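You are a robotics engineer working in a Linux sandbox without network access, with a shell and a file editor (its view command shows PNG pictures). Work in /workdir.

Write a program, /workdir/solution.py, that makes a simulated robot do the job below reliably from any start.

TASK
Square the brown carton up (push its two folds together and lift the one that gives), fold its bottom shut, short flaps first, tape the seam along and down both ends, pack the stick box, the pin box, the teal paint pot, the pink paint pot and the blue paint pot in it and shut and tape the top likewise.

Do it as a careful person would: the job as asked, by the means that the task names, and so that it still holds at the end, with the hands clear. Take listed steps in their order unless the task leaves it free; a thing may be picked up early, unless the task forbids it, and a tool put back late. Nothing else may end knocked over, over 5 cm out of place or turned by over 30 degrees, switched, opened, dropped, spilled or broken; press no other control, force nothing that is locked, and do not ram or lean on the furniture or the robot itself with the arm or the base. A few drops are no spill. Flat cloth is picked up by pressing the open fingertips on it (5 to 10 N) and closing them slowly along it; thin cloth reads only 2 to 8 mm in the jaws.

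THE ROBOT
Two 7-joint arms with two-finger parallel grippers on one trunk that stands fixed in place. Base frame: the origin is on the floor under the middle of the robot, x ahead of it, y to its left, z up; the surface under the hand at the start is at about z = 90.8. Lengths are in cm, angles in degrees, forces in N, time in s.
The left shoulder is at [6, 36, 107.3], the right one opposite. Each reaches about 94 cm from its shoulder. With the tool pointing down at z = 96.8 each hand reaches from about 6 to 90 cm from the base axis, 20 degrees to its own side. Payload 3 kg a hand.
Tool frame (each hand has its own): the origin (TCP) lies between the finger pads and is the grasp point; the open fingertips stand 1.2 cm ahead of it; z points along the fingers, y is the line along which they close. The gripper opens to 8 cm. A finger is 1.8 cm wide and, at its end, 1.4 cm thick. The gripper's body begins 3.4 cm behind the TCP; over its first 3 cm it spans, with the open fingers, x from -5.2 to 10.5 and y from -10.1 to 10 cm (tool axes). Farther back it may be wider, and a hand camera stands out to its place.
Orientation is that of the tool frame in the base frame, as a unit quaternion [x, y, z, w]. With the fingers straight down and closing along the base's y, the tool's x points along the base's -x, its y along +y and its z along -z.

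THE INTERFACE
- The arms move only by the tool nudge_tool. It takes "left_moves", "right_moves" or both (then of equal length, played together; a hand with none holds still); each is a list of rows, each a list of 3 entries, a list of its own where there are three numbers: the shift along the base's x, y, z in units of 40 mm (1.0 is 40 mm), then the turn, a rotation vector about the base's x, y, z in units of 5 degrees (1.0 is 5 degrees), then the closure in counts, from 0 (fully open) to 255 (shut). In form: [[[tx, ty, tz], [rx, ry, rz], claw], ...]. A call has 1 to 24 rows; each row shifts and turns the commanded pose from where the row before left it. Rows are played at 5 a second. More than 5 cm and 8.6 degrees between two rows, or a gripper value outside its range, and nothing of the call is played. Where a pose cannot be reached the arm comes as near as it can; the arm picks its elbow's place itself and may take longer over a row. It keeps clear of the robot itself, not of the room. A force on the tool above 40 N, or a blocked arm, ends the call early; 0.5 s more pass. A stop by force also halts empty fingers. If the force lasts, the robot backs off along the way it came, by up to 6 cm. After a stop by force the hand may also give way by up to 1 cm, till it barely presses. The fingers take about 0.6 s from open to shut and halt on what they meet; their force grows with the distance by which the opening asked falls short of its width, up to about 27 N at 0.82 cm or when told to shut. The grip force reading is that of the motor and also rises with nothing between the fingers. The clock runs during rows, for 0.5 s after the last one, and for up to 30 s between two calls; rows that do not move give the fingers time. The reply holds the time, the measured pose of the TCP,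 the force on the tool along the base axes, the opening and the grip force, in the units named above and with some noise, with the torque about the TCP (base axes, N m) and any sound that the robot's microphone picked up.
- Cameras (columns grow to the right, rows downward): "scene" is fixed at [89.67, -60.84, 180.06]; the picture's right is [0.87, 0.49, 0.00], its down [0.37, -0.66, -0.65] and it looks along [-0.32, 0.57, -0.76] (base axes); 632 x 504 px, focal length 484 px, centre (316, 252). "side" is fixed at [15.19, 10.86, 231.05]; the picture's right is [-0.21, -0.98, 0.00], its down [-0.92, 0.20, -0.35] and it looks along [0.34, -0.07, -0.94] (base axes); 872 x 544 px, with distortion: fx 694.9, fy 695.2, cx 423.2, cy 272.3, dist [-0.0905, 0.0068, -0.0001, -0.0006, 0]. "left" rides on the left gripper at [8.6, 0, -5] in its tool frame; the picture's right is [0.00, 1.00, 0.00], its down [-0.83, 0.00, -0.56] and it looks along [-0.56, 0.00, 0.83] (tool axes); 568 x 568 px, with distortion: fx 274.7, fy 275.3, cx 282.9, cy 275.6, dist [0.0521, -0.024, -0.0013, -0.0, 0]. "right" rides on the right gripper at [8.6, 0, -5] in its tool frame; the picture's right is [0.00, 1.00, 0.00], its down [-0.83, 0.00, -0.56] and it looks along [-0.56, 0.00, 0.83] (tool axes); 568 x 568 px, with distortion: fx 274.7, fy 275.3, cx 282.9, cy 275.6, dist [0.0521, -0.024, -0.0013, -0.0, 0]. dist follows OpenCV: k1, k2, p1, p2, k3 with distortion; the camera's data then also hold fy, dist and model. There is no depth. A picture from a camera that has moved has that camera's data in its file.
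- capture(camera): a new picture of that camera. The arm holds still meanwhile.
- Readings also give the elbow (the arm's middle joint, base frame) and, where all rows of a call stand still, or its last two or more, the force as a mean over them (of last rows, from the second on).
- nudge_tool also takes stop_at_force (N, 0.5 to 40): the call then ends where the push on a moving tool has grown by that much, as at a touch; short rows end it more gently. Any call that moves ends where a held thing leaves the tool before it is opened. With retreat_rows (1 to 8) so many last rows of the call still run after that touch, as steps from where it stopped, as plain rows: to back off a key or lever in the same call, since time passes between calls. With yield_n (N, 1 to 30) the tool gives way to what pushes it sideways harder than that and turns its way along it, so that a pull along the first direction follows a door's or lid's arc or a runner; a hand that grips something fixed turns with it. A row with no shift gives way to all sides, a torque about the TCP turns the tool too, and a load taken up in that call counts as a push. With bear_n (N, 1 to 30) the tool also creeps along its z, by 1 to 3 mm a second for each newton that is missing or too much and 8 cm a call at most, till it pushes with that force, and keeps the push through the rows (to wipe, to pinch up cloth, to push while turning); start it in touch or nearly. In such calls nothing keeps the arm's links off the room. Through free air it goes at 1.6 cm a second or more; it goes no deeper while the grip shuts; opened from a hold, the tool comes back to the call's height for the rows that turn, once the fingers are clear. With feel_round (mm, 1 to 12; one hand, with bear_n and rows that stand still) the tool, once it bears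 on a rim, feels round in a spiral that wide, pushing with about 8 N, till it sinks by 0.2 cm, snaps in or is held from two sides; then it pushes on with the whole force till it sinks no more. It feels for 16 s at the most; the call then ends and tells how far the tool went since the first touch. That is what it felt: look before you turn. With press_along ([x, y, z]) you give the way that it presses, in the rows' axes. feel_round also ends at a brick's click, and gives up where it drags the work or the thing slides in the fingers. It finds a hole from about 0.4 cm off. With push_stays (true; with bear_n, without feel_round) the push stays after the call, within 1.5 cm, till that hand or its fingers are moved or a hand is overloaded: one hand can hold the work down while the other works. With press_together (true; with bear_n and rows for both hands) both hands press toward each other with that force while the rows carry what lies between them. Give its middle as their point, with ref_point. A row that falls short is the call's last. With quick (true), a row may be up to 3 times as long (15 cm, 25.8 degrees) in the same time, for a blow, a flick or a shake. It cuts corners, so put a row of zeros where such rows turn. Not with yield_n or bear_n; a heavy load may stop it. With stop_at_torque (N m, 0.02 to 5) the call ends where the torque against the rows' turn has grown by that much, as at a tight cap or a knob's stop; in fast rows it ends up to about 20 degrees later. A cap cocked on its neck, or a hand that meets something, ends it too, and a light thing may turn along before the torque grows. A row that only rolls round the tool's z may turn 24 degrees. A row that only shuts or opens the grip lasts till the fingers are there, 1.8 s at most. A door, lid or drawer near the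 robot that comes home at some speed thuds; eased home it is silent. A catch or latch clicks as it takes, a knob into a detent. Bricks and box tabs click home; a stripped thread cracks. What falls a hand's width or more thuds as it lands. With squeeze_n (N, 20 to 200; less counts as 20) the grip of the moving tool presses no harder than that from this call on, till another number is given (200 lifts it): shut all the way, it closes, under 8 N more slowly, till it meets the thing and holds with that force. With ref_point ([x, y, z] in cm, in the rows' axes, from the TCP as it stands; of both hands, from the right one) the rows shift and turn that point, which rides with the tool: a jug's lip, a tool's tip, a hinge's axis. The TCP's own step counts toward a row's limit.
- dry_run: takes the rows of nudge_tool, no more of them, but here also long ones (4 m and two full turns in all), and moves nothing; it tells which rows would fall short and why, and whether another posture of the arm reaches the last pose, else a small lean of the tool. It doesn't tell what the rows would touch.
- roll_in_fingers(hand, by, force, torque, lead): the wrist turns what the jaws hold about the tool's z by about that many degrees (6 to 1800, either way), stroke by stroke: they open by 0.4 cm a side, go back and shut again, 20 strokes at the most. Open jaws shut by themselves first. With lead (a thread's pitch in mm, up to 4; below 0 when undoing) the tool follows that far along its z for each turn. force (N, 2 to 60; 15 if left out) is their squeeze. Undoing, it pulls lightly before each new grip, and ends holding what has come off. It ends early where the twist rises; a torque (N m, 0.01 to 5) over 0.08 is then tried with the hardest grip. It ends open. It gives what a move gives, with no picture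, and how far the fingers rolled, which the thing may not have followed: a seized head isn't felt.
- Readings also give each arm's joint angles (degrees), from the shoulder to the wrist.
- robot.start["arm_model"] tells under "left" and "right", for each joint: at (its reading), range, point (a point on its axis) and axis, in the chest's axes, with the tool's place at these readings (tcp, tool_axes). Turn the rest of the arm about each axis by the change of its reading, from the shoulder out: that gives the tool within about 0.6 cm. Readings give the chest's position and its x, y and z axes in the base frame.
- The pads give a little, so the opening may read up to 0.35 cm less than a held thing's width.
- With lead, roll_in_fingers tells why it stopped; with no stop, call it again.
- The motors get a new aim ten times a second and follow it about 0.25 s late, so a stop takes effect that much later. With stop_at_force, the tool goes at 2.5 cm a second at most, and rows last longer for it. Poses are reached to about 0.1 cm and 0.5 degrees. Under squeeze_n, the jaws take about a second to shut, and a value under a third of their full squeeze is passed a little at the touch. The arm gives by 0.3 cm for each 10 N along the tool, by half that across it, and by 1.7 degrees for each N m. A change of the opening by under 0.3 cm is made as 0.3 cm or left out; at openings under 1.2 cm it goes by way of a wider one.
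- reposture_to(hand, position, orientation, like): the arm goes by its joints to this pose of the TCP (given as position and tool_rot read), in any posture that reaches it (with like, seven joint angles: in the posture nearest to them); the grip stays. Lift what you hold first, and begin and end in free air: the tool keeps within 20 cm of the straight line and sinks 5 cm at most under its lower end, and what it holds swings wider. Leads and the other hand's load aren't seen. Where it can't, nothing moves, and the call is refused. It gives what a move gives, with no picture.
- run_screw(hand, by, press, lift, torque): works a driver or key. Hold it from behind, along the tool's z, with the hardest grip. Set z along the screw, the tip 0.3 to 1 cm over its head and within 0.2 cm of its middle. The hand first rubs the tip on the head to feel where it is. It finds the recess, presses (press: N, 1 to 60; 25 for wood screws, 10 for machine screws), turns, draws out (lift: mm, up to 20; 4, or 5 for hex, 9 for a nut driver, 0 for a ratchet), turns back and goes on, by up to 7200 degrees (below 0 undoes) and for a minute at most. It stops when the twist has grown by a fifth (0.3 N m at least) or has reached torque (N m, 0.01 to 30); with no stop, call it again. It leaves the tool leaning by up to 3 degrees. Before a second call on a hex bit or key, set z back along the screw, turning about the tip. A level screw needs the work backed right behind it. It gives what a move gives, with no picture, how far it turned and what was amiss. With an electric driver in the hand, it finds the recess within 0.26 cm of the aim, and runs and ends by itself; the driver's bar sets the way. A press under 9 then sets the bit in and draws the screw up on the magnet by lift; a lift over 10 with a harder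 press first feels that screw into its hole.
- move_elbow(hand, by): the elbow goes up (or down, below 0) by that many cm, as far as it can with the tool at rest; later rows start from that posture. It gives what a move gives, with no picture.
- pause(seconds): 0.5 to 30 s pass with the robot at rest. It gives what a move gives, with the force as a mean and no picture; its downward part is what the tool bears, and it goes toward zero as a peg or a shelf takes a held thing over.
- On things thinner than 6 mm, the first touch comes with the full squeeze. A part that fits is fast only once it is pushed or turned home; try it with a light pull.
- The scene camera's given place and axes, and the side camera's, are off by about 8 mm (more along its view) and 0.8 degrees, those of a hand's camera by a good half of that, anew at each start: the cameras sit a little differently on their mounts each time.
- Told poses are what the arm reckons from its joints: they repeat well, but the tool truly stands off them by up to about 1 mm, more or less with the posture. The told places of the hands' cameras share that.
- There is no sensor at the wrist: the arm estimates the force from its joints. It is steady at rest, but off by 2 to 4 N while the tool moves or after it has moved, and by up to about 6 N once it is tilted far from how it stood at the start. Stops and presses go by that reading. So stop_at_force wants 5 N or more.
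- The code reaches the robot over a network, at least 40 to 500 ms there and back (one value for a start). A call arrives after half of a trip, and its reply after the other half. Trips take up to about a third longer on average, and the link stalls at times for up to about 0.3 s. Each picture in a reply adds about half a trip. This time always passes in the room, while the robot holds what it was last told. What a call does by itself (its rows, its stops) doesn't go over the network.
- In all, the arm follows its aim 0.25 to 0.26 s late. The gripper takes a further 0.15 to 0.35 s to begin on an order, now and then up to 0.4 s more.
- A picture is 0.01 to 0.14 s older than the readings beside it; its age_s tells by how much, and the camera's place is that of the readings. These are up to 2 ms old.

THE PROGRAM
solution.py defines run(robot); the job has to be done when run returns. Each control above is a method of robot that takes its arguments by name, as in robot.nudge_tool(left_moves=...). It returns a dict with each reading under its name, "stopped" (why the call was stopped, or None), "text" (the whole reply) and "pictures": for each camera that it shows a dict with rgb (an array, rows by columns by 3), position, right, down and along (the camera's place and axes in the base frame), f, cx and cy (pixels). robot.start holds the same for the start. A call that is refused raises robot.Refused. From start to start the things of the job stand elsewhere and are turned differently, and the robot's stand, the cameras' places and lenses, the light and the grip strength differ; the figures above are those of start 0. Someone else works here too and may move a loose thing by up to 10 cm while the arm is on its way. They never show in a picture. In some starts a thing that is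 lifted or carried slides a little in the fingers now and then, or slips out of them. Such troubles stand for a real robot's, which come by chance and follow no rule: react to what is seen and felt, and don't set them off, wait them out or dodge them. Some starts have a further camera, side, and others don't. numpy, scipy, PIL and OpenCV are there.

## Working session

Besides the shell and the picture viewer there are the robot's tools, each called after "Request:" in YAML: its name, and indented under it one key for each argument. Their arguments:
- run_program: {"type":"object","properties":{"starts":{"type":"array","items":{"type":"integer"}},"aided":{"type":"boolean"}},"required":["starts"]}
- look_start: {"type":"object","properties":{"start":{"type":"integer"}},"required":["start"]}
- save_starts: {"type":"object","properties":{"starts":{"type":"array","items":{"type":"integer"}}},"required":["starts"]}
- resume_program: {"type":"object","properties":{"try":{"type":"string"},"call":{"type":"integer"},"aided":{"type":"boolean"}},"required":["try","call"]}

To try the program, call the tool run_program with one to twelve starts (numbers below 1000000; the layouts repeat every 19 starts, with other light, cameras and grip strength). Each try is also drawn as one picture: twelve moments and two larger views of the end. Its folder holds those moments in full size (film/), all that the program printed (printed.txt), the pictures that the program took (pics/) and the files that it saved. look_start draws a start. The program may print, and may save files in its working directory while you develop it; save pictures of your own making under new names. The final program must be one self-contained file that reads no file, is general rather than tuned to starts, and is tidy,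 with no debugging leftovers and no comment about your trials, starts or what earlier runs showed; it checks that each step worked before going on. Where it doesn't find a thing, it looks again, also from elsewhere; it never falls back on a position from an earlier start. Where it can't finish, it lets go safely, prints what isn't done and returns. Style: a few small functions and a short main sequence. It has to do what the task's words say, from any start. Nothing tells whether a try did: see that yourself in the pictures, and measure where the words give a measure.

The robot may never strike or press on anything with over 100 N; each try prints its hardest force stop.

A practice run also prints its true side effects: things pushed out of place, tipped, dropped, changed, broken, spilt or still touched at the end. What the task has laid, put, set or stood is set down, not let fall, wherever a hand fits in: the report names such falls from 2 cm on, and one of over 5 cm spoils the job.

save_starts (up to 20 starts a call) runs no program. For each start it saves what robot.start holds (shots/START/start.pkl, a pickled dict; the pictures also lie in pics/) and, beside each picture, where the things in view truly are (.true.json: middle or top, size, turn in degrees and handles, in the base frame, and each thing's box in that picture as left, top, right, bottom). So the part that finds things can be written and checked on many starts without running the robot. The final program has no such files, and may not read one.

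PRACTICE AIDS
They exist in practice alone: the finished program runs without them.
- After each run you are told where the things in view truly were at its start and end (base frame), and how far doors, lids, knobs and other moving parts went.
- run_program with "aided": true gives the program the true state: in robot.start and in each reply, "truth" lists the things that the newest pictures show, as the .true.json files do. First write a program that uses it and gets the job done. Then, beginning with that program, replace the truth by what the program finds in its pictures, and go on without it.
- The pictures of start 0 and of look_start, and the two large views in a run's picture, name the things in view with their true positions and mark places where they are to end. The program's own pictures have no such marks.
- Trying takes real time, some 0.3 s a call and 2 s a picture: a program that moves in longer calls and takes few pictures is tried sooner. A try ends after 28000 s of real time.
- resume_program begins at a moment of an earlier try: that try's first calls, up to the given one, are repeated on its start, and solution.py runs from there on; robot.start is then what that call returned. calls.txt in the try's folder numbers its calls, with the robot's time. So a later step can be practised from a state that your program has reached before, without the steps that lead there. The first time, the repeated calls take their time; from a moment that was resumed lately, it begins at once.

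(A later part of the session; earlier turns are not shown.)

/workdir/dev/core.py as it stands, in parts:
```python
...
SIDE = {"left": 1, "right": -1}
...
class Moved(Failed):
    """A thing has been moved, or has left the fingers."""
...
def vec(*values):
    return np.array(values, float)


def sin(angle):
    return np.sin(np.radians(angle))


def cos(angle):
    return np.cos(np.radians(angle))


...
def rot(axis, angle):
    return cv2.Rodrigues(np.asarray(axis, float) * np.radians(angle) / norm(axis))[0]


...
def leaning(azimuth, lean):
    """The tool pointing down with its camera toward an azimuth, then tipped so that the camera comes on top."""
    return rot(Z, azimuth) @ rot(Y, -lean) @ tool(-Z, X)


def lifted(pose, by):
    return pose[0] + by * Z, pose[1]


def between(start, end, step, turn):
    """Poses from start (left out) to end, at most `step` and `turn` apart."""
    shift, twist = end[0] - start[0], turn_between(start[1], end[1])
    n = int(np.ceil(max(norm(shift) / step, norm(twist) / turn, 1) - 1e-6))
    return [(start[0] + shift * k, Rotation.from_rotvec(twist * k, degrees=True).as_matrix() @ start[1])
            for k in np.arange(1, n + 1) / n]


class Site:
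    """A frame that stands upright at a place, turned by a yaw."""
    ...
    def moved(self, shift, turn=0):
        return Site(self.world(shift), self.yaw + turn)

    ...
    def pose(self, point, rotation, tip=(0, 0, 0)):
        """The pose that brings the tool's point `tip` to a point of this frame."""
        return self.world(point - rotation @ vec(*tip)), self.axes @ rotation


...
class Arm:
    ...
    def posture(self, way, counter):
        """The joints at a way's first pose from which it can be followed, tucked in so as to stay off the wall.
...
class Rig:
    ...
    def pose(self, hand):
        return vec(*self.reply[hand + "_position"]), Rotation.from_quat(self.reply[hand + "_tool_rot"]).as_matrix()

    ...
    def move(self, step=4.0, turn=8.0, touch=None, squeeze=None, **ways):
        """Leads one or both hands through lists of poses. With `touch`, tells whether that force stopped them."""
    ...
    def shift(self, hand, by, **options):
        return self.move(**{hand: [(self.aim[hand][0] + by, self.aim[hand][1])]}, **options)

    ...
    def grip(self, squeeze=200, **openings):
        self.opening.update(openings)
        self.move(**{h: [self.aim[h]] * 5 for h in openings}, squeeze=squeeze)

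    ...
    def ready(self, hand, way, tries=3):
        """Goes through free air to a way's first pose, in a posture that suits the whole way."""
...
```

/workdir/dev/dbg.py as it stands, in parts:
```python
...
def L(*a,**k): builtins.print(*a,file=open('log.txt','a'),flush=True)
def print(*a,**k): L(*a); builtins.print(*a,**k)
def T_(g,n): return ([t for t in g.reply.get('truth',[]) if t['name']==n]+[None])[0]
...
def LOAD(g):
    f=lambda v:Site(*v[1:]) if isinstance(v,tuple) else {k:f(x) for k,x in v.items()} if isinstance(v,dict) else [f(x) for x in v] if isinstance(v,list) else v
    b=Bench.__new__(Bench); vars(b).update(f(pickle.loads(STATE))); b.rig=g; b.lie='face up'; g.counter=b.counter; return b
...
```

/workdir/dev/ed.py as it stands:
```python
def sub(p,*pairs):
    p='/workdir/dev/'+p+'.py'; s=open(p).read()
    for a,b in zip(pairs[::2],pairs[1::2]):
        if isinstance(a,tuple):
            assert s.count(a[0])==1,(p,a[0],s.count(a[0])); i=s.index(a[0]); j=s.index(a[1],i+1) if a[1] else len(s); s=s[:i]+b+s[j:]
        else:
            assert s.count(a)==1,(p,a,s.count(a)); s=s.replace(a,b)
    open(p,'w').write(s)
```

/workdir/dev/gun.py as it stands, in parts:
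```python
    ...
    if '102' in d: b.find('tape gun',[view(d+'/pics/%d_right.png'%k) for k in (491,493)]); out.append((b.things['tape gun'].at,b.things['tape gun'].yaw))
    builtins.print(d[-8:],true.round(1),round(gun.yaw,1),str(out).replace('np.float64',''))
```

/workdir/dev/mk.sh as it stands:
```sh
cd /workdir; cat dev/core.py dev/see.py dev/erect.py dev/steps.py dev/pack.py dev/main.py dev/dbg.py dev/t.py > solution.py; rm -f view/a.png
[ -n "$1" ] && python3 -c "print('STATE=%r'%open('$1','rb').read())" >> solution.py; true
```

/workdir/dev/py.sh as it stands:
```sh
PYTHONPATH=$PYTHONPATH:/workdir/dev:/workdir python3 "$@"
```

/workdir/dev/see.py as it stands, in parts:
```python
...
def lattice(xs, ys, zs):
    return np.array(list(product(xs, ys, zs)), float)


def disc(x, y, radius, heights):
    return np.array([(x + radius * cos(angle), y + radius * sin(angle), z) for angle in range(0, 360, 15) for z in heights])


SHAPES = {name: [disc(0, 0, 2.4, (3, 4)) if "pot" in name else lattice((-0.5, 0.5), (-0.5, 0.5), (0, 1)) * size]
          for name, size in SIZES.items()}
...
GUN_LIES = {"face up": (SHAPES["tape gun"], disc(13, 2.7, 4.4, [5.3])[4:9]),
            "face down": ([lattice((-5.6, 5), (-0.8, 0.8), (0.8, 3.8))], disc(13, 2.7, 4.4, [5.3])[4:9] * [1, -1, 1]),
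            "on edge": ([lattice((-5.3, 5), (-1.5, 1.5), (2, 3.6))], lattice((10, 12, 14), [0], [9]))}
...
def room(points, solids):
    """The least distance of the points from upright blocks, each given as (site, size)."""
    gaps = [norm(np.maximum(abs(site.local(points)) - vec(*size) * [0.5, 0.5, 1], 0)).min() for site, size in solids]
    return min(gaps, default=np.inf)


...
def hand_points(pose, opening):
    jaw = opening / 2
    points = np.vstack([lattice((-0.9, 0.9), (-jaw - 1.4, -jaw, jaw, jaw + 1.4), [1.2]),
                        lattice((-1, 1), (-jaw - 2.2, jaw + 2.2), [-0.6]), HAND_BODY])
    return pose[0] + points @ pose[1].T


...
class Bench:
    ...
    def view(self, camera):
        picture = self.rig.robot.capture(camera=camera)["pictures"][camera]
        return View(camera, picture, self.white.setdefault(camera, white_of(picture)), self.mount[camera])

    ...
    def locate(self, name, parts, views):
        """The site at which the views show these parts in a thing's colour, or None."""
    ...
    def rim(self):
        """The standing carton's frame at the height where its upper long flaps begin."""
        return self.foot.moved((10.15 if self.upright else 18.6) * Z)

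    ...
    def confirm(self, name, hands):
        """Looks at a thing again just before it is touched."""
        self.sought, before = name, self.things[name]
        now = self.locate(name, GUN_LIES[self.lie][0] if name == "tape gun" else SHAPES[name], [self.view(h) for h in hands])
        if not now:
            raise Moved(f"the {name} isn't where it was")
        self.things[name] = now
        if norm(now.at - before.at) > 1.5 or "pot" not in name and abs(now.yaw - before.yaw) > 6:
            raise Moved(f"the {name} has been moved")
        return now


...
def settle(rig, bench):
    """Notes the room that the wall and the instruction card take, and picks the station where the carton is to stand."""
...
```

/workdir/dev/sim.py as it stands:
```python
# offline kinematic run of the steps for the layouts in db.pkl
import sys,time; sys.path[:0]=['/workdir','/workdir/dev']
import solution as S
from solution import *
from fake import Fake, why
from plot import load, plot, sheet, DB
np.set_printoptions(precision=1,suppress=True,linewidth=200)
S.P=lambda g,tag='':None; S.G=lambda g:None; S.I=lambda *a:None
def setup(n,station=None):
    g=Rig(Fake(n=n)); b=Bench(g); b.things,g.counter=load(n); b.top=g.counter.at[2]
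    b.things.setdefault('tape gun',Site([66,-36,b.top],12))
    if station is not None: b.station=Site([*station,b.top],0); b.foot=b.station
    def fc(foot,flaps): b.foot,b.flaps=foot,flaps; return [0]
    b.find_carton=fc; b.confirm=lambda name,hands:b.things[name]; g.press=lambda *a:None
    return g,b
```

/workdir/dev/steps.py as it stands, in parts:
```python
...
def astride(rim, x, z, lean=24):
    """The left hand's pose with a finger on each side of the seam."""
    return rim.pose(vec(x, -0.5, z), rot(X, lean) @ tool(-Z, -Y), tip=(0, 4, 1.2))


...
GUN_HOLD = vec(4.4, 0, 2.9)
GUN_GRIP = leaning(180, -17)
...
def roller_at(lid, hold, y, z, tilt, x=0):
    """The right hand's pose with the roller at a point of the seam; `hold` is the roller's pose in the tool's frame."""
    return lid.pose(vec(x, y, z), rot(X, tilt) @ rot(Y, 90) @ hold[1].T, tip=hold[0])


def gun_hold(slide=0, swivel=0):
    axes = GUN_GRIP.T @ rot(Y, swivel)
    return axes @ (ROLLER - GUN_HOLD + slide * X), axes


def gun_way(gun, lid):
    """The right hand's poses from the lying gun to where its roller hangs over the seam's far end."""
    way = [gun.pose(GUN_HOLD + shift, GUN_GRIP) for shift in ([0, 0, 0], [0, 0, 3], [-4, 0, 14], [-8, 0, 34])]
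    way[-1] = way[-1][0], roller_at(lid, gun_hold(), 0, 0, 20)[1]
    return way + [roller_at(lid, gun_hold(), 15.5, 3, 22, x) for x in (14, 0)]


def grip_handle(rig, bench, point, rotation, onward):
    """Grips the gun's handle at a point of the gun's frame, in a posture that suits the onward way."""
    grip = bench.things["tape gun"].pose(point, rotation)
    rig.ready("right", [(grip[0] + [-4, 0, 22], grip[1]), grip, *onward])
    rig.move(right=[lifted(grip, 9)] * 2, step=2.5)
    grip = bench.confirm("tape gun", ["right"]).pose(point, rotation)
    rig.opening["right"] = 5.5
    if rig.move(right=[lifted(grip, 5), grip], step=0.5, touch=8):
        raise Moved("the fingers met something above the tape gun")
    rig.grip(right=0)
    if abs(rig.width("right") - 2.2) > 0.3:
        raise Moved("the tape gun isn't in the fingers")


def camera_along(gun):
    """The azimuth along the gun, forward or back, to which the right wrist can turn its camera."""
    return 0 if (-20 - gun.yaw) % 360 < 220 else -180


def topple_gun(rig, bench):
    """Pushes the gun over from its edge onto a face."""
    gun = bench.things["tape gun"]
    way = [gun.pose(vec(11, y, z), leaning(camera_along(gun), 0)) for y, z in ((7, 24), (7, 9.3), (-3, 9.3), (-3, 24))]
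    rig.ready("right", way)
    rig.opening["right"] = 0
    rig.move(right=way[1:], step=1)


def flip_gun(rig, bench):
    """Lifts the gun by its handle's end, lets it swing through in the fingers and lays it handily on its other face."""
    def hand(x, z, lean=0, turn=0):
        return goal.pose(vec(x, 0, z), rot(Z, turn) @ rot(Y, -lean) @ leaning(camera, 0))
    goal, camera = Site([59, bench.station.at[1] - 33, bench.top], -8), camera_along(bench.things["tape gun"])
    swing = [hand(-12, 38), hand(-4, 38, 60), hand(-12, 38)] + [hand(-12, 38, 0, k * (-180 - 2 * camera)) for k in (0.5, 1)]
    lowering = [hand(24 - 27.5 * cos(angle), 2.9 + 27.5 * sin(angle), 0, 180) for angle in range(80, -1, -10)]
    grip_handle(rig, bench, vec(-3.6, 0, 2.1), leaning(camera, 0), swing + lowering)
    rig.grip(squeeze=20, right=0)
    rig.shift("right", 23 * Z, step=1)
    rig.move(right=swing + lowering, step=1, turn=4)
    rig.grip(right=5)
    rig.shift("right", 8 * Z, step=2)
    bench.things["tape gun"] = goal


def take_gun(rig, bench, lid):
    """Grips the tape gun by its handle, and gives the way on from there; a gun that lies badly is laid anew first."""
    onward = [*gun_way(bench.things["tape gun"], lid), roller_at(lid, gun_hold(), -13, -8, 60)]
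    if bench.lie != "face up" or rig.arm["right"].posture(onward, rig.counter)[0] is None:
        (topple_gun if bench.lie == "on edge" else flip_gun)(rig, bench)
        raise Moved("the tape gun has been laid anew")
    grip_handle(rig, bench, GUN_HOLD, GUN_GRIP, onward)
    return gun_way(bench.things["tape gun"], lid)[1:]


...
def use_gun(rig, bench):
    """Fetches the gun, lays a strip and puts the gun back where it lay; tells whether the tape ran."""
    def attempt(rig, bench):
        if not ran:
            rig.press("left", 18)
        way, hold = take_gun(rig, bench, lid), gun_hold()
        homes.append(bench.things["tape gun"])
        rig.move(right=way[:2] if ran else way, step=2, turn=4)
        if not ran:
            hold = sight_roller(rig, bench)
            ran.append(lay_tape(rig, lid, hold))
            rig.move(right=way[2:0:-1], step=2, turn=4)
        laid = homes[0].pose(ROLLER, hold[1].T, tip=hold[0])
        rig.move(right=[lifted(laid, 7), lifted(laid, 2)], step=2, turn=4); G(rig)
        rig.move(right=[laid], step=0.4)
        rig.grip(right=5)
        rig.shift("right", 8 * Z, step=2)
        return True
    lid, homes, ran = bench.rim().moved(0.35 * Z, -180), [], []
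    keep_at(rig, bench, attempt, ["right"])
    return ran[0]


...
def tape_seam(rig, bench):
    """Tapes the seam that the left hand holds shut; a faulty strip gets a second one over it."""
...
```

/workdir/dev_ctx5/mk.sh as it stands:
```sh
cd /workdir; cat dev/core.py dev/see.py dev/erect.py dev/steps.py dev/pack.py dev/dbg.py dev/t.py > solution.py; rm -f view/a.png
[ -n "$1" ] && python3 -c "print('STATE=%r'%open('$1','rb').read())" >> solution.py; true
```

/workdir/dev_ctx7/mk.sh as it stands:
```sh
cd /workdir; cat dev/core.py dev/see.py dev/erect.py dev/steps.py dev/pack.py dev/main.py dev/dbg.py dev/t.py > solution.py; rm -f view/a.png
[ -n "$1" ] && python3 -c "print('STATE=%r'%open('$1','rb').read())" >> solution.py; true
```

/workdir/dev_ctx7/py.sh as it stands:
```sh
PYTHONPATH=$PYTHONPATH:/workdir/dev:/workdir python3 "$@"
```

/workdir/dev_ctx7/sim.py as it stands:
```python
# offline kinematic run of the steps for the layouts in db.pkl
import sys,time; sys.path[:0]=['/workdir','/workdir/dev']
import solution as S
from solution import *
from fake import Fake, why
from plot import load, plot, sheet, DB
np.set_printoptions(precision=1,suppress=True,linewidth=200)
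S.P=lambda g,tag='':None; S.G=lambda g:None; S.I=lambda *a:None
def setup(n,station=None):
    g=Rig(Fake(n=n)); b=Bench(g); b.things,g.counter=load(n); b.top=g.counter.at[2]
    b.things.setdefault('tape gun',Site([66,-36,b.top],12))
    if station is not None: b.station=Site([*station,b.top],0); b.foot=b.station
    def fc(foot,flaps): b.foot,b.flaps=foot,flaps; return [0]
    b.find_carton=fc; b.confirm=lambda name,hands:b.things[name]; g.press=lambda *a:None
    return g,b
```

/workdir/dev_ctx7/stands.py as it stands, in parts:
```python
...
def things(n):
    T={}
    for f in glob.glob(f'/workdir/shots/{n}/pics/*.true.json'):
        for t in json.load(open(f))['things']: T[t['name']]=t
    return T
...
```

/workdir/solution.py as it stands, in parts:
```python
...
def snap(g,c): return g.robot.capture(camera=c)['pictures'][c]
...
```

View /workdir/view/a.png

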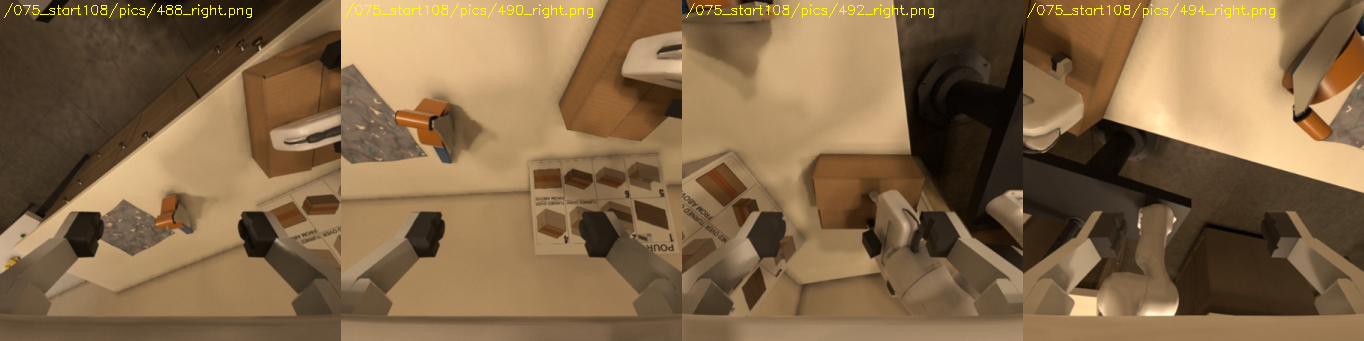

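```bash
cd /workdir && cat > /tmp/e.py <<'E'
from ed import sub
sub('see', "(66, 27, 33, 100, 0), (66, 27, 33, -25, 0)]", "(70, 48, 33, 135, 0),\n                    (66, 55, 33, 100, 0), (70, 42, 33, 30, 0), (66, 27, 33, -25, 0)]",
"vec(x, y * SIDE[h], bench.top + z)", "vec(x, min(y * SIDE[h], 27), bench.top + z)",
"# Each lookout is x, y (to the hand's own side), the height", "# Each lookout is x, y (to the hand's own side, as far as the wall allows), the height")
E
sh dev/py.sh /tmp/e.py; cat > dev/t.py <<'E'
def main(g):
    b=LOAD(g); g.aim['left']=astride(b.rim().moved(0*Z,-180),-4,-.2); tg=take_gun; n=[]
    def once(*a):
        if not n: n.append(1); b.sought='tape gun'; raise Moved('x')
        L('lie',b.lie); return tg(*a)
    globals()['take_gun']=once; g.aim['left']=g.pose('left')
    tape_seam(g,b); print('done')
E
sh dev/mk.sh runs/071_start108/fold_shut1.pkl
```

```text
(no output)
```

Request:
resume_program:
  try: "075_start108"
  call: 428
  aided: true

```text
start 108: the program ran to its end; ended at 1005 s after 13 calls; force stops 0; side effects: kit carton back top is still touched; kit carton front top is still touched; picture: runs/076_start108/film.png
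truly, at the start (base frame, cm): brown carton middle [76.5, 6.7, 90.9], turned -104.0 degrees; stick box middle [82.4, 38.3, 92.1], turned -45.0 degrees; brown carton inside top [72.2, 7.8, 99.6], turned -104.0 degrees; pin box middle [85.1, 25.9, 92.5], turned -170.0 degrees; teal paint pot middle [57.8, 42.4, 92.7], turned 75.0 degrees; pink paint pot middle [52.2, 25.1, 92.7], turned 46.0 degrees; blue paint pot middle [60.1, -41.1, 92.7], turned 88.0 degrees; brown carton back bottom flap middle [63.4, -7.5, 91.9], turned to 0.0 degrees (shut 90.0, open 0.0); brown carton right bottom flap middle [62.9, -11.0, 91.2], turned to -0.0 degrees (shut 90.0, open 0.0); brown carton back wall middle [72.5, -9.8, 91.9], turned to 178.0 degrees (shut 90.0, open 0.0); brown carton right wall middle [71.6, -13.2, 91.2], turned to 2.0 degrees (shut 90.0, open 0.0); brown carton left bottom flap middle [68.6, 12.3, 91.6], turned to 0.0 degrees (shut 90.0, open 0.0); brown carton front bottom flap middle [67.4, 9.0, 90.9], turned to 0.0 degrees (shut 90.0, open 0.0); brown carton right top flap middle [80.4, -15.3, 91.2], turned to -0.0 degrees (shut 90.0, open 0.0); brown carton back top flap middle [81.6, -12.0, 91.9], turned to 0.0 degrees (shut 90.0, open 0.0); brown carton left wall middle [77.3, 10.2, 91.6], turned to 2.0 degrees (shut 90.0, open 0.0)
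truly, at the end (base frame, cm): brown carton middle [64.9, -12.4, 95.9], turned 169.0 degrees; brown carton front top flap middle [65.7, -8.2, 101.0], turned to 90.2 degrees (shut 90.0, open 0.0); brown carton back top flap middle [66.9, 0.5, 101.0], turned to 90.3 degrees (shut 90.0, open 0.0); brown carton right top flap middle [58.6, -2.2, 100.6], turned to 90.0 degrees (shut 90.0, open 0.0); brown carton left top flap middle [74.0, -5.4, 100.6], turned to 90.0 degrees (shut 90.0, open 0.0); brown carton back wall middle [67.7, 4.7, 95.9], turned to 91.7 degrees (shut 90.0, open 0.0); brown carton right wall middle [54.4, -1.5, 95.9], turned to 88.3 degrees (shut 90.0, open 0.0); brown carton left wall middle [78.3, -6.1, 95.9], turned to 88.3 degrees (shut 90.0, open 0.0); wide side unit top drawer middle [70.4, 18.1, 74.7], slid to 0.0 (shut 0.0, open 40.0); carton leaflet middle [105.2, 2.3, 104.0], turned -83.0 degrees; blue tape gun middle [74.3, -47.8, 93.4], turned 139.0 degrees
truly, parts that move: brown carton back bottom flap turns from 90 (shut) to 0 (open) degrees: 0 at the start, 0 to 0 on the way, 0 at the end; brown carton right bottom flap turns from 90 (shut) to 0 (open) degrees: -0 at the start, -0 to -0 on the way, -0 at the end; brown carton back wall turns from 90 (shut) to 0 (open) degrees: 178 at the start, 91.7 to 178 on the way, 91.7 at the end; brown carton right wall turns from 90 (shut) to 0 (open) degrees: 2 at the start, 2 to 88.3 on the way, 88.3 at the end; brown carton left bottom flap turns from 90 (shut) to 0 (open) degrees: 0 at the start, 0 to 0 on the way, 0 at the end; brown carton front bottom flap turns from 90 (shut) to 0 (open) degrees: 0 at the start, 0 to 0 on the way, 0 at the end; brown carton right top flap turns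 from 90 (shut) to 0 (open) degrees: -0 at the start, -0 to 90 on the way, 90 at the end; brown carton back top flap turns from 90 (shut) to 0 (open) degrees: 0 at the start, 0 to 90.3 on the way, 90.3 at the end
Looking again: x.
FAILED 1003.2 the right hand can't reach [ 56. -37.  94.] [('tape_seam', 1068), ('use_gun', 1048), ('keep_at', 643), ('attempt', 1034), ('once', 1503)]
```

```bash
cd /workdir && python3 dev/sum.py 076; grep "Look\|see tape\|^lie" runs/076*/log.txt
```

```text
     FAILED 1003.2 the right hand can't reach [ 56. -37.  94.] [('tape_seam', 1068), ('use_gun', 1048), ('keep_at', 643), ('attempt', 1034), ('once', 1503)]
076_start108 [] rips  grip 0 err {} carton 0.2 share 0.77 corner 88.3 88.3 tape 0 parks 0
Looking again: x.
  see tape gun [ 80.4 -55.6 -38. ] 0.62 err [ 0.21 -0.36]
  see tape gun [ 80.4 -55.6 -38. ] 0.62 err [ 0.21 -0.36]
  see tape gun [ 80.2 -55.1 -44.4] 0.60 err [0.04 0.06]
  see tape gun [ 80.5 -55.6 -39.1] 0.66 err [ 0.29 -0.37]
lie face down
```

```bash
cd /workdir && cat > /tmp/k.py <<'E'
from sim import *
g,b=setup(13); S.settle(g,b); arm=g.arm['right']
ok=lambda w:arm.posture(w,g.counter)[0] is not None
goal=Site([59,b.station.at[1]-33,b.top],-8)
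for camera in (0,-180):
    def hand(x, z, lean=0, turn=0): return goal.pose(vec(x, 0, z), rot(Z, turn) @ rot(Y, -lean) @ leaning(camera, 0))
    swing = [hand(-12, 38), hand(-4, 38, 60), hand(-12, 38)] + [hand(-12, 38, 0, k * (-180 - 2 * camera)) for k in (0.5, 1)]
    lowering = [hand(24 - 27.5 * cos(angle), 2.9 + 27.5 * sin(angle), 0, 180) for angle in range(80, -1, -10)]
    w=swing+lowering; print(camera,[int(ok(w[:k])) for k in range(1,len(w)+1)])
    for lean,x in ((60,-12),(60,-18),(45,-12),(45,-4),(-60,-12),(-60,-4),(-45,-12)): print(lean,x,ok([hand(-12,38),hand(x,38,lean)]))
for at in ((80,-55),(70,-45),(60,-55),(84,-35)):
    r=''
    for yaw in range(-180,180,20):
        gun=Site([*at,b.top],yaw); p=gun.pose(vec(-3.6,0,2.1),leaning(camera_along(gun),0)); r+=str(int(ok([p,lifted(p,9)]))+int(ok([p,lifted(p,23)])))
    print(at,r)
E
sh dev/py.sh /tmp/k.py
```

```text
0 [1, 1, 1, 1, 1, 0, 0, 0, 0, 0, 0, 0, 0, 0]
60 -12 True
60 -18 True
45 -12 True
45 -4 True
-60 -12 True
-60 -4 False
-45 -12 True
-180 [1, 1, 1, 1, 1, 0, 0, 0, 0, 0, 0, 0, 0, 0]
60 -12 True
60 -18 True
45 -12 True
45 -4 True
-60 -12 True
-60 -4 False
-45 -12 True
(80, -55) 001111222221111100
(70, -45) 222222222222222222
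(60, -55) 222222222222222222
(84, -35) 000011111111111000
```

```bash
cd /workdir && cat > /tmp/e.py <<'E'
from ed import sub
sub('steps', """    rig.ready("right", [(grip[0] + [-4, 0, 22], grip[1]), grip, *onward])
""", """    above = grip[0] + [min(-4, 72 - grip[0][0]), 0, 22], grip[1]
    rig.ready("right", [above, grip, *onward])
""", """        raise Moved("the tape gun isn't in the fingers")
""", """        raise Moved("the tape gun isn't in the fingers")
    return above
""", "in a posture that suits the onward way.", "in a posture that suits the onward way; gives where it came from.",
"Site([59, bench.station.at[1] - 33, bench.top], -8)", "bench.station.moved([-10, -33, 0], -8)",
"    grip_handle(rig, bench, vec(-3.6", "    above = grip_handle(rig, bench, vec(-3.6",
"""    rig.shift("right", 23 * Z, step=1)
    rig.move(right=swing + lowering""", """    rig.move(right=[above, *swing, *lowering]""",
'"""Pushes the gun over from its edge onto a face."""', '"""Pushes the gun over onto a face if it stands on edge."""',
"""for y, z in ((7, 24), (7, 9.3), (-3, 9.3), (-3, 24))]""", """for y, z in ((7, 19), (7, 9.3), (-3, 9.3), (-3, 19))]""",
"def take_gun(rig, bench, lid):", "def take_gun(rig, bench, lid, remedies):",
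"""(topple_gun if bench.lie == "on edge" else flip_gun)(rig, bench)""", "next(remedies)(rig, bench)",
"take_gun(rig, bench, lid), gun_hold()", "take_gun(rig, bench, lid, remedies), gun_hold()",
"    lid, homes, ran = bench.rim().moved(0.35 * Z, -180), [], []", "    lid, homes, ran, remedies = bench.rim().moved(0.35 * Z, -180), [], [], cycle((topple_gun, flip_gun))")
sub('see', """        now = self.locate(name, GUN_LIES[self.lie][0] if name == "tape gun" else SHAPES[name], [self.view(h) for h in hands])""",
"""        parts = GUN_LIES["face down"][0] if name == "tape gun" and self.lie != "face up" else SHAPES[name]
        now = self.locate(name, parts, [self.view(hand) for hand in hands])""")
E
sh dev/py.sh /tmp/e.py; sh dev/mk.sh runs/071_start108/fold_shut1.pkl
```

```text
(no output)
```

Request:
resume_program:
  try: "075_start108"
  call: 428
  aided: true

```text
start 108: the program ran to its end; ended at 1033 s after 29 calls; force stops 0; side effects: kit carton back top is still touched; kit carton front top is still touched; picture: runs/077_start108/film.png
truly, at the start (base frame, cm): brown carton middle [76.5, 6.7, 90.9], turned -104.0 degrees; stick box middle [82.4, 38.3, 92.1], turned -45.0 degrees; brown carton inside top [72.2, 7.8, 99.6], turned -104.0 degrees; pin box middle [85.1, 25.9, 92.5], turned -170.0 degrees; teal paint pot middle [57.8, 42.4, 92.7], turned 75.0 degrees; pink paint pot middle [52.2, 25.1, 92.7], turned 46.0 degrees; blue paint pot middle [60.1, -41.1, 92.7], turned 88.0 degrees; brown carton back bottom flap middle [63.4, -7.5, 91.9], turned to 0.0 degrees (shut 90.0, open 0.0); brown carton right bottom flap middle [62.9, -11.0, 91.2], turned to -0.0 degrees (shut 90.0, open 0.0); brown carton back wall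 middle [72.5, -9.8, 91.9], turned to 178.0 degrees (shut 90.0, open 0.0); brown carton right wall middle [71.6, -13.2, 91.2], turned to 2.0 degrees (shut 90.0, open 0.0); brown carton left bottom flap middle [68.6, 12.3, 91.6], turned to 0.0 degrees (shut 90.0, open 0.0); brown carton front bottom flap middle [67.4, 9.0, 90.9], turned to 0.0 degrees (shut 90.0, open 0.0); brown carton right top flap middle [80.4, -15.3, 91.2], turned to -0.0 degrees (shut 90.0, open 0.0); brown carton back top flap middle [81.6, -12.0, 91.9], turned to 0.0 degrees (shut 90.0, open 0.0); brown carton left wall middle [77.3, 10.2, 91.6], turned to 2.0 degrees (shut 90.0, open 0.0)
truly, at the end (base frame, cm): brown carton middle [64.9, -12.4, 95.9], turned 169.0 degrees; brown carton front top flap middle [65.7, -8.2, 101.0], turned to 90.3 degrees (shut 90.0, open 0.0); brown carton back top flap middle [66.9, 0.5, 101.0], turned to 90.3 degrees (shut 90.0, open 0.0); brown carton right top flap middle [58.6, -2.2, 100.6], turned to 90.0 degrees (shut 90.0, open 0.0); brown carton left top flap middle [74.0, -5.4, 100.6], turned to 90.0 degrees (shut 90.0, open 0.0); brown carton back wall middle [67.7, 4.7, 95.9], turned to 91.7 degrees (shut 90.0, open 0.0); brown carton right wall middle [54.3, -1.5, 95.9], turned to 88.3 degrees (shut 90.0, open 0.0); brown carton left wall middle [78.3, -6.1, 95.9], turned to 88.3 degrees (shut 90.0, open 0.0); wide side unit top drawer middle [70.4, 18.1, 74.7], slid to 0.0 (shut 0.0, open 40.0); carton leaflet middle [105.2, 2.3, 104.0], turned -83.0 degrees; blue tape gun middle [74.3, -47.8, 93.4], turned 139.0 degrees
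truly, parts that move: brown carton back bottom flap turns from 90 (shut) to 0 (open) degrees: 0 at the start, 0 to 0 on the way, 0 at the end; brown carton right bottom flap turns from 90 (shut) to 0 (open) degrees: -0 at the start, -0 to -0 on the way, -0 at the end; brown carton back wall turns from 90 (shut) to 0 (open) degrees: 178 at the start, 91.7 to 178 on the way, 91.7 at the end; brown carton right wall turns from 90 (shut) to 0 (open) degrees: 2 at the start, 2 to 88.3 on the way, 88.3 at the end; brown carton left bottom flap turns from 90 (shut) to 0 (open) degrees: 0 at the start, 0 to 0 on the way, 0 at the end; brown carton front bottom flap turns from 90 (shut) to 0 (open) degrees: 0 at the start, 0 to 0 on the way, 0 at the end; brown carton right top flap turns from 90 (shut) to 0 (open) degrees: -0 at the start, -0 to 90 on the way, 90 at the end; brown carton back top flap turns from 90 (shut) to 0 (open) degrees: 0 at the start, 0 to 90.3 on the way, 90.3 at the end
Looking again: x.
Looking again: the tape gun has been laid anew.
FAILED 1031.5 the right hand can't reach [ 53. -37.  94.] [('tape_seam', 1070), ('use_gun', 1050), ('keep_at', 644), ('attempt', 1036), ('once', 1505)]
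```

```bash
cd /workdir && python3 dev/sum.py 077; grep "Look\|see tape\|^lie" runs/077*/log.txt
```

```text
     FAILED 1031.5 the right hand can't reach [ 53. -37.  94.] [('tape_seam', 1070), ('use_gun', 1050), ('keep_at', 644), ('attempt', 1036), ('once', 1505)]
077_start108 [] rips  grip 0 err {} carton 0.2 share 0.76 corner 88.3 88.3 tape 0 parks 0
Looking again: x.
  see tape gun [ 80.4 -55.5 -38.1] 0.62 err [ 0.2  -0.35]
  see tape gun [ 80.4 -55.5 -38.1] 0.62 err [ 0.2  -0.35]
  see tape gun [ 80.2 -55.2 -43.6] 0.60 err [0.   0.03]
lie face down
Looking again: the tape gun has been laid anew.
  see tape gun [ 80.  -55.2 141.4] 0.62 err [-0.24  0.03]
  see tape gun [ 80.  -55.2 141.4] 0.62 err [-0.24  0.03]
  see tape gun [ 84.1 -58.8 133.4] 0.60 err [ 3.87 -3.57]
  see tape gun [ 80.5 -55.6 -39. ] 0.66 err [ 0.29 -0.36]
lie face down
```

```bash
cd /workdir && tail -32 runs/077_start108/calls.txt | tr '\n' ' '; ls runs/077_start108/pics/*png | xargs -n1 basename | tr '\n' ' '; python3 - <<'E'
import cv2,glob,numpy as np
f=sorted(glob.glob('/workdir/runs/077_start108/pics/*png'))
a=cv2.resize(cv2.imread(f[-1])[280:440,400:600],(710,568),interpolation=cv2.INTER_CUBIC)
cv2.imwrite('/workdir/view/a.png',cv2.resize(np.hstack([a,cv2.imread(f[2]),cv2.imread(f[3])]),None,fx=.7,fy=.7,interpolation=cv2.INTER_AREA))
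E
```

```text
426 973.8 s nudge_tool 427 979.2 s nudge_tool 428 984.7 s nudge_tool 429 986.7 s nudge_tool 430 988.1 s nudge_tool 431 990.1 s nudge_tool 432 992.9 s reposture_to 433 996.0 s nudge_tool 434 996.1 s capture 435 998.2 s nudge_tool 436 998.4 s capture 437 1000.9 s nudge_tool 438 1002.7 s reposture_to 439 1002.8 s capture 440 1003.0 s capture 441 1004.2 s nudge_tool 442 1006.6 s reposture_to 443 1012.1 s nudge_tool 444 1013.9 s nudge_tool 445 1016.0 s nudge_tool 446 1017.4 s nudge_tool 447 1019.2 s nudge_tool 448 1021.7 s reposture_to 449 1024.7 s nudge_tool 450 1025.0 s capture 451 1027.1 s nudge_tool 452 1027.2 s capture 453 1029.8 s nudge_tool 454 1031.5 s reposture_to 455 1031.7 s capture 456 1031.9 s capture 457 1033.3 s capture 490_right.png 492_right.png 495_left.png 496_right.png 506_right.png 508_right.png 512_left.png 513_right.png 514_scene.png 
```

View /workdir/view/a.png

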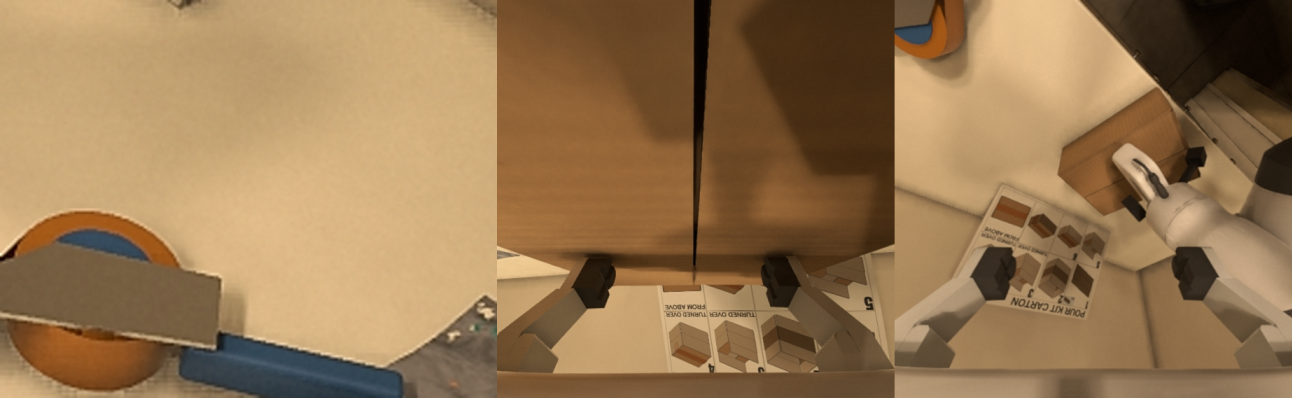

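```bash
cd /workdir && cat > /tmp/e.py <<'E'
from ed import sub
sub('steps', "return 0 if (-20 - gun.yaw) % 360 < 220 else -180", "return 0 if (30 - gun.yaw) % 360 < 180 else -180",
"""    goal, camera = bench.station.moved([-10, -33, 0], -8), camera_along(bench.things["tape gun"])
    swing = [hand(-12, 38), hand(-4, 38, 60), hand(-12, 38)] + [hand(-12, 38, 0, k * (-180 - 2 * camera)) for k in (0.5, 1)]
""", """    gun, goal = bench.things["tape gun"], bench.station.moved([-10, -33, 0], -8)
    camera = camera_along(gun)
    swing = [hand(-12, 38, 0, -90 - camera), hand(-12, 38), hand(-4, 38, 60)]
    swing += [hand(-12, 38, 0, k * (-180 - 2 * camera)) for k in (0, 0.5, 1)]
""", "leaning(camera, 0), swing + lowering)", "leaning(camera, 18 * (cos(gun.yaw + camera) > 0.5)), swing + lowering)")
E
sh dev/py.sh /tmp/e.py; cat > dev/t.py <<'E'
def main(g):
    b=LOAD(g); tg=take_gun; gr=g.grip; n=[]
    def grip(**k):
        if not n: n.append(1); k['squeeze']=24
        gr(**k)
    def once(*a): L('lie',b.lie); snap(g,'scene') if n else 0; return tg(*a)
    globals()['take_gun']=once; g.grip=grip
    tape_seam(g,b); print('done')
E
sh dev/mk.sh runs/071_start108/fold_shut1.pkl; sed -i 's/min(-4, 72 - grip\[0\]\[0\])/(-4 if point[0]>0 else min(-4, 72 - grip[0][0]))/' solution.py
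```

```text
(no output)
```

Request:
resume_program:
  try: "071_start108"
  call: 421
  aided: true

```text
start 108: the program ran to its end; ended at 1086 s after 41 calls; force stops 0; side effects: none; picture: runs/078_start108/film.png
truly, at the start (base frame, cm): brown carton middle [76.5, 6.7, 90.9], turned -104.0 degrees; stick box middle [82.4, 38.3, 92.1], turned -45.0 degrees; brown carton inside top [72.2, 7.8, 99.6], turned -104.0 degrees; pin box middle [85.1, 25.9, 92.5], turned -170.0 degrees; teal paint pot middle [57.8, 42.4, 92.7], turned 75.0 degrees; pink paint pot middle [52.2, 25.1, 92.7], turned 46.0 degrees; blue paint pot middle [60.1, -41.1, 92.7], turned 88.0 degrees; brown carton back bottom flap middle [63.4, -7.5, 91.9], turned to 0.0 degrees (shut 90.0, open 0.0); brown carton right bottom flap middle [62.9, -11.0, 91.2], turned to -0.0 degrees (shut 90.0, open 0.0); brown carton back wall middle [72.5, -9.8, 91.9], turned to 178.0 degrees (shut 90.0, open 0.0); brown carton right wall middle [71.6, -13.2, 91.2], turned to 2.0 degrees (shut 90.0, open 0.0); brown carton left bottom flap middle [68.6, 12.3, 91.6], turned to 0.0 degrees (shut 90.0, open 0.0); brown carton front bottom flap middle [67.4, 9.0, 90.9], turned to 0.0 degrees (shut 90.0, open 0.0); brown carton right top flap middle [80.4, -15.3, 91.2], turned to -0.0 degrees (shut 90.0, open 0.0); brown carton back top flap middle [81.6, -12.0, 91.9], turned to 0.0 degrees (shut 90.0, open 0.0); brown carton left wall middle [77.3, 10.2, 91.6], turned to 2.0 degrees (shut 90.0, open 0.0)
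truly, at the end (base frame, cm): brown carton middle [64.9, -12.4, 95.9], turned 169.0 degrees; brown carton front top flap middle [65.7, -8.2, 101.0], turned to 90.2 degrees (shut 90.0, open 0.0); brown carton back top flap middle [66.9, 0.5, 101.0], turned to 90.3 degrees (shut 90.0, open 0.0); brown carton right top flap middle [58.6, -2.2, 100.6], turned to 90.0 degrees (shut 90.0, open 0.0); brown carton back wall middle [67.7, 4.7, 95.9], turned to 91.8 degrees (shut 90.0, open 0.0); brown carton left top flap middle [74.0, -5.4, 100.6], turned to 90.0 degrees (shut 90.0, open 0.0); brown carton right wall middle [54.4, -1.5, 95.9], turned to 88.2 degrees (shut 90.0, open 0.0); brown carton left wall middle [78.3, -6.1, 95.9], turned to 88.2 degrees (shut 90.0, open 0.0)
truly, parts that move: brown carton back bottom flap turns from 90 (shut) to 0 (open) degrees: 0 at the start, 0 to 0 on the way, 0 at the end; brown carton right bottom flap turns from 90 (shut) to 0 (open) degrees: -0 at the start, -0 to -0 on the way, -0 at the end; brown carton back wall turns from 90 (shut) to 0 (open) degrees: 178 at the start, 91.7 to 178 on the way, 91.8 at the end; brown carton right wall turns from 90 (shut) to 0 (open) degrees: 2 at the start, 2 to 88.3 on the way, 88.2 at the end; brown carton left bottom flap turns from 90 (shut) to 0 (open) degrees: 0 at the start, 0 to 0 on the way, 0 at the end; brown carton front bottom flap turns from 90 (shut) to 0 (open) degrees: 0 at the start, 0 to 0 on the way, 0 at the end; brown carton right top flap turns from 90 (shut) to 0 (open) degrees: -0 at the start, -0 to 90 on the way, 90 at the end; brown carton back top flap turns from 90 (shut) to 0 (open) degrees: 0 at the start, 0 to 90.3 on the way, 90.3 at the end
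done
```

```bash
cd /workdir && python3 dev/sum.py 078; grep "Look\|see tape\|^lie" runs/078*/log.txt | cut -c1-90
```

```text
078_start108 [] rips 03038040 grip 22.1 err {} carton 0.2 share 0.89 corner 88.2 88.2 tape 0.6 parks 0
lie face up
  see tape gun [ 73.  -38.4  13.9] 0.69 err [-0.06  0.18]
```

```bash
cd /workdir && cat > /tmp/k.py <<'E'
from sim import *
GUN=np.vstack([disc(13,2.7,5,(.3,5.6)),disc(23.3,-3.2,1.3,(.3,5.6)),lattice((-5.7,),(-1,1),(1.3,4.5))])
for n in list(range(19))+[44,50,64]:
    g,b=setup(n); S.settle(g,b); b.foot=b.station.moved(0*Z,80); arm=g.arm['right']; out=[]
    for b.upright in (0,1):
        lid=b.rim().moved(.35*Z,-180); gun=b.things['tape gun']; h=gun_hold()
        for z2,z3 in ((14,34),(8,25)):
            w=gun_way(gun,lid); w[2]=lifted(w[2],z2-14); w[3]=lifted(w[3],z3-34)
            way=[(w[0][0]+[-4,0,22],w[0][1]),*w,roller_at(lid,h,-13,-8,60)]
            q=arm.posture(way,g.counter)[0]
            ps=[p for e in zip(w[2:],w[3:]) for p in between(*e,1,3)]
            pts=np.vstack([p[0]+(GUN-GUN_HOLD)@GUN_GRIP@p[1].T for p in ps]); hp=np.vstack([hand_points(p,2) for p in ps])
            out.append((q is not None,round(pts[:,2].min()-b.top),round(room(pts,[(b.foot,(17.7,24.7,lid.at[2]-b.top))]),1),round(room(hp,[(b.foot,(17.7,24.7,lid.at[2]-b.top))]))))
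    print(n,gun.at[:2].round(),round(gun.yaw),str(out).replace('np.float64','').replace('True','T'))
E
sh dev/py.sh /tmp/k.py
```

```text
0 [ 71. -42.] 14 [(T, 13, (3.1), 17), (T, 5, (3.1), 17), (T, 12, (3.1), 17), (T, 5, (3.1), 17)]
1 [ 68. -27.] 9 [(T, 13, (3.1), 12), (T, 5, (3.1), 11), (T, 12, (3.1), 16), (T, 5, (3.1), 12)]
2 [ 66. -50.] 8 [(T, 13, (3.1), 17), (T, 5, (3.1), 17), (T, 12, (3.1), 17), (T, 5, (3.1), 17)]
3 [ 69. -52.] 5 [(T, 13, (3.1), 17), (T, 5, (3.1), 17), (T, 12, (3.1), 17), (T, 5, (3.1), 17)]
4 [ 68. -44.] 11 [(T, 13, (3.1), 17), (T, 5, (3.1), 17), (T, 12, (3.1), 17), (T, 5, (3.1), 17)]
5 [ 69. -37.] 15 [(T, 13, (3.1), 15), (T, 5, (3.1), 15), (T, 12, (3.1), 17), (T, 5, (3.1), 15)]
6 [ 68. -51.] 8 [(T, 13, (3.1), 17), (T, 5, (3.1), 17), (T, 12, (3.1), 17), (T, 5, (3.1), 17)]
7 [ 72. -41.] 12 [(T, 13, (3.1), 17), (T, 5, (3.1), 17), (T, 12, (3.1), 17), (T, 5, (3.1), 17)]
8 [ 73. -35.] 12 [(T, 13, (3.1), 14), (T, 5, (3.1), 14), (T, 12, (3.1), 17), (T, 5, (3.1), 15)]
9 [ 75. -26.] 13 [(T, 13, (3.1), 10), (T, 5, (3.1), 9), (T, 12, (3.1), 15), (T, 5, (3.1), 11)]
10 [ 76. -32.] 14 [(T, 13, (3.1), 14), (T, 5, (3.1), 13), (T, 12, (3.1), 17), (T, 5, (3.1), 14)]
11 [ 73. -40.] 14 [(T, 13, (3.1), 16), (T, 5, (3.1), 16), (T, 12, (3.1), 17), (T, 5, (3.1), 16)]
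12 [ 66. -36.] 9 [(T, 13, (3.1), 15), (T, 5, (3.1), 15), (T, 12, (3.1), 17), (T, 5, (3.1), 16)]
13 [ 73. -38.] 15 [(T, 13, (3.1), 14), (T, 5, (3.1), 14), (T, 12, (3.1), 17), (T, 5, (3.1), 15)]
14 [ 69. -37.] 12 [(T, 13, (3.1), 15), (T, 5, (3.1), 14), (T, 12, (3.1), 17), (T, 5, (3.1), 15)]
15 [ 66. -36.] 12 [(T, 13, (3.1), 15), (T, 5, (3.1), 15), (T, 12, (3.1), 17), (T, 5, (3.1), 16)]
16 [ 65. -52.] 5 [(T, 13, (3.1), 17), (T, 5, (3.1), 17), (T, 12, (3.1), 17), (T, 5, (3.1), 17)]
17 [ 77. -39.] 14 [(T, 13, (3.1), 14), (T, 5, (3.1), 14), (T, 12, (3.1), 17), (T, 5, (3.1), 15)]
18 [ 72. -43.] 13 [(T, 13, (3.1), 17), (T, 5, (3.1), 17), (T, 12, (3.1), 17), (T, 5, (3.1), 17)]
44 [ 62. -37.] 7 [(T, 13, (3.1), 16), (T, 5, (3.1), 15), (T, 12, (3.1), 17), (T, 5, (3.1), 16)]
50 [ 76. -45.] 7 [(T, 13, (3.1), 17), (T, 5, (3.1), 17), (T, 12, (3.1), 17), (T, 5, (3.1), 17)]
64 [ 68. -39.] 11 [(T, 13, (3.1), 16), (T, 5, (3.1), 16), (T, 12, (3.1), 17), (T, 5, (3.1), 17)]
```

```bash
cd /workdir
cat > /tmp/e.py <<'E'
from ed import sub
sub('steps', "[-4, 0, 14], [-8, 0, 34]", "[-4, 0, 9], [-8, 0, 26]")
E
sh dev/py.sh /tmp/e.py; cat > dev/t.py <<'E'
SHARES=(.45,.2,.6,.33,.75,.5,.95,.1)
def main(g):
    b=LOAD(g); tg=take_gun; shares=list(SHARES)
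    def dropping(*a):
        t=T_(g,'blue tape gun'); L('lie',b.lie,g.reply['time']); snap(g,'scene'); way=tg(*a)
        if not shares: return way
        ps=[p for e in zip(way,way[1:]) for p in between(*e,2,4)]; k=shares.pop(0)
        g.move(right=ps[:int(k*len(ps))]); g.grip(right=2.8); raise Moved('practice drop %s'%k)
    globals()['take_gun']=dropping
    tape_seam(g,b); print('done')
E
sh dev/mk.sh runs/071_start108/fold_shut1.pkl
```

```text
(no output)
```

Request:
resume_program:
  try: "071_start108"
  call: 421
  aided: true

```text
start 108: the program ran to its end; ended at 1410 s after 221 calls; force stops 0; side effects: kit gun on the floor; kit carton back top is still touched; kit carton front top is still touched; picture: runs/079_start108/film.png
truly, at the start (base frame, cm): brown carton middle [76.5, 6.7, 90.9], turned -104.0 degrees; stick box middle [82.4, 38.3, 92.1], turned -45.0 degrees; brown carton inside top [72.2, 7.8, 99.6], turned -104.0 degrees; pin box middle [85.1, 25.9, 92.5], turned -170.0 degrees; teal paint pot middle [57.8, 42.4, 92.7], turned 75.0 degrees; pink paint pot middle [52.2, 25.1, 92.7], turned 46.0 degrees; blue paint pot middle [60.1, -41.1, 92.7], turned 88.0 degrees; brown carton back bottom flap middle [63.4, -7.5, 91.9], turned to 0.0 degrees (shut 90.0, open 0.0); brown carton right bottom flap middle [62.9, -11.0, 91.2], turned to -0.0 degrees (shut 90.0, open 0.0); brown carton back wall middle [72.5, -9.8, 91.9], turned to 178.0 degrees (shut 90.0, open 0.0); brown carton right wall middle [71.6, -13.2, 91.2], turned to 2.0 degrees (shut 90.0, open 0.0); brown carton left bottom flap middle [68.6, 12.3, 91.6], turned to 0.0 degrees (shut 90.0, open 0.0); brown carton front bottom flap middle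 [67.4, 9.0, 90.9], turned to 0.0 degrees (shut 90.0, open 0.0); brown carton right top flap middle [80.4, -15.3, 91.2], turned to -0.0 degrees (shut 90.0, open 0.0); brown carton back top flap middle [81.6, -12.0, 91.9], turned to 0.0 degrees (shut 90.0, open 0.0); brown carton left wall middle [77.3, 10.2, 91.6], turned to 2.0 degrees (shut 90.0, open 0.0)
truly, at the end (base frame, cm): brown carton middle [65.0, -12.5, 95.9], turned 169.0 degrees; brown carton front top flap middle [65.8, -8.2, 101.0], turned to 90.3 degrees (shut 90.0, open 0.0); brown carton back top flap middle [66.9, 0.4, 101.0], turned to 90.3 degrees (shut 90.0, open 0.0); brown carton right top flap middle [58.6, -2.3, 100.6], turned to 90.0 degrees (shut 90.0, open 0.0); brown carton left top flap middle [74.1, -5.5, 100.6], turned to 90.0 degrees (shut 90.0, open 0.0); brown carton right wall middle [54.4, -1.6, 95.9], turned to 88.3 degrees (shut 90.0, open 0.0); brown carton left wall middle [78.3, -6.1, 95.9], turned to 88.3 degrees (shut 90.0, open 0.0); wide side unit top drawer middle [70.4, 18.1, 74.7], slid to 0.0 (shut 0.0, open 40.0); carton leaflet middle [105.2, 2.3, 104.0], turned -83.0 degrees
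truly, parts that move: brown carton back bottom flap turns from 90 (shut) to 0 (open) degrees: 0 at the start, 0 to 0 on the way, 0 at the end; brown carton right bottom flap turns from 90 (shut) to 0 (open) degrees: -0 at the start, -0 to 89.7 on the way, 89.7 at the end; brown carton back wall turns from 90 (shut) to 0 (open) degrees: 178 at the start, 91.7 to 178 on the way, 91.7 at the end; brown carton right wall turns from 90 (shut) to 0 (open) degrees: 2 at the start, 2 to 88.3 on the way, 88.3 at the end; brown carton left bottom flap turns from 90 (shut) to 0 (open) degrees: 0 at the start, 0 to 0 on the way, 0 at the end; brown carton front bottom flap turns from 90 (shut) to 0 (open) degrees: 0 at the start, 0 to 90 on the way, 90 at the end; brown carton right top flap turns from 90 (shut) to 0 (open) degrees: -0 at the start, -0 to 90 on the way, 90 at the end; brown carton back top flap turns from 90 (shut) to 0 (open) degrees: 0 at the start, 0 to 90.3 on the way, 90.3 at the end
Looking again: stopped in row 4 (right hand): the held thing left the tool; the commanded pose is now the measured one.
Looking again: practice drop 0.2.
Looking again: practice drop 0.6.
Looking again: the tape gun has been laid anew.
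Looking again: the tape gun isn't where it was.
Looking again: the tape gun has been laid anew.
Looking again: the tape gun has been laid anew.
Looking again: the tape gun has been laid anew.
Looking again: the tape gun has been laid anew.
Looking again: practice drop 0.33.
FAILED 1409.5 can't see the tape gun [('tape_seam', 1072), ('use_gun', 1052), ('keep_at', 653), ('find_all', 630), ('find_all', 630)]
```

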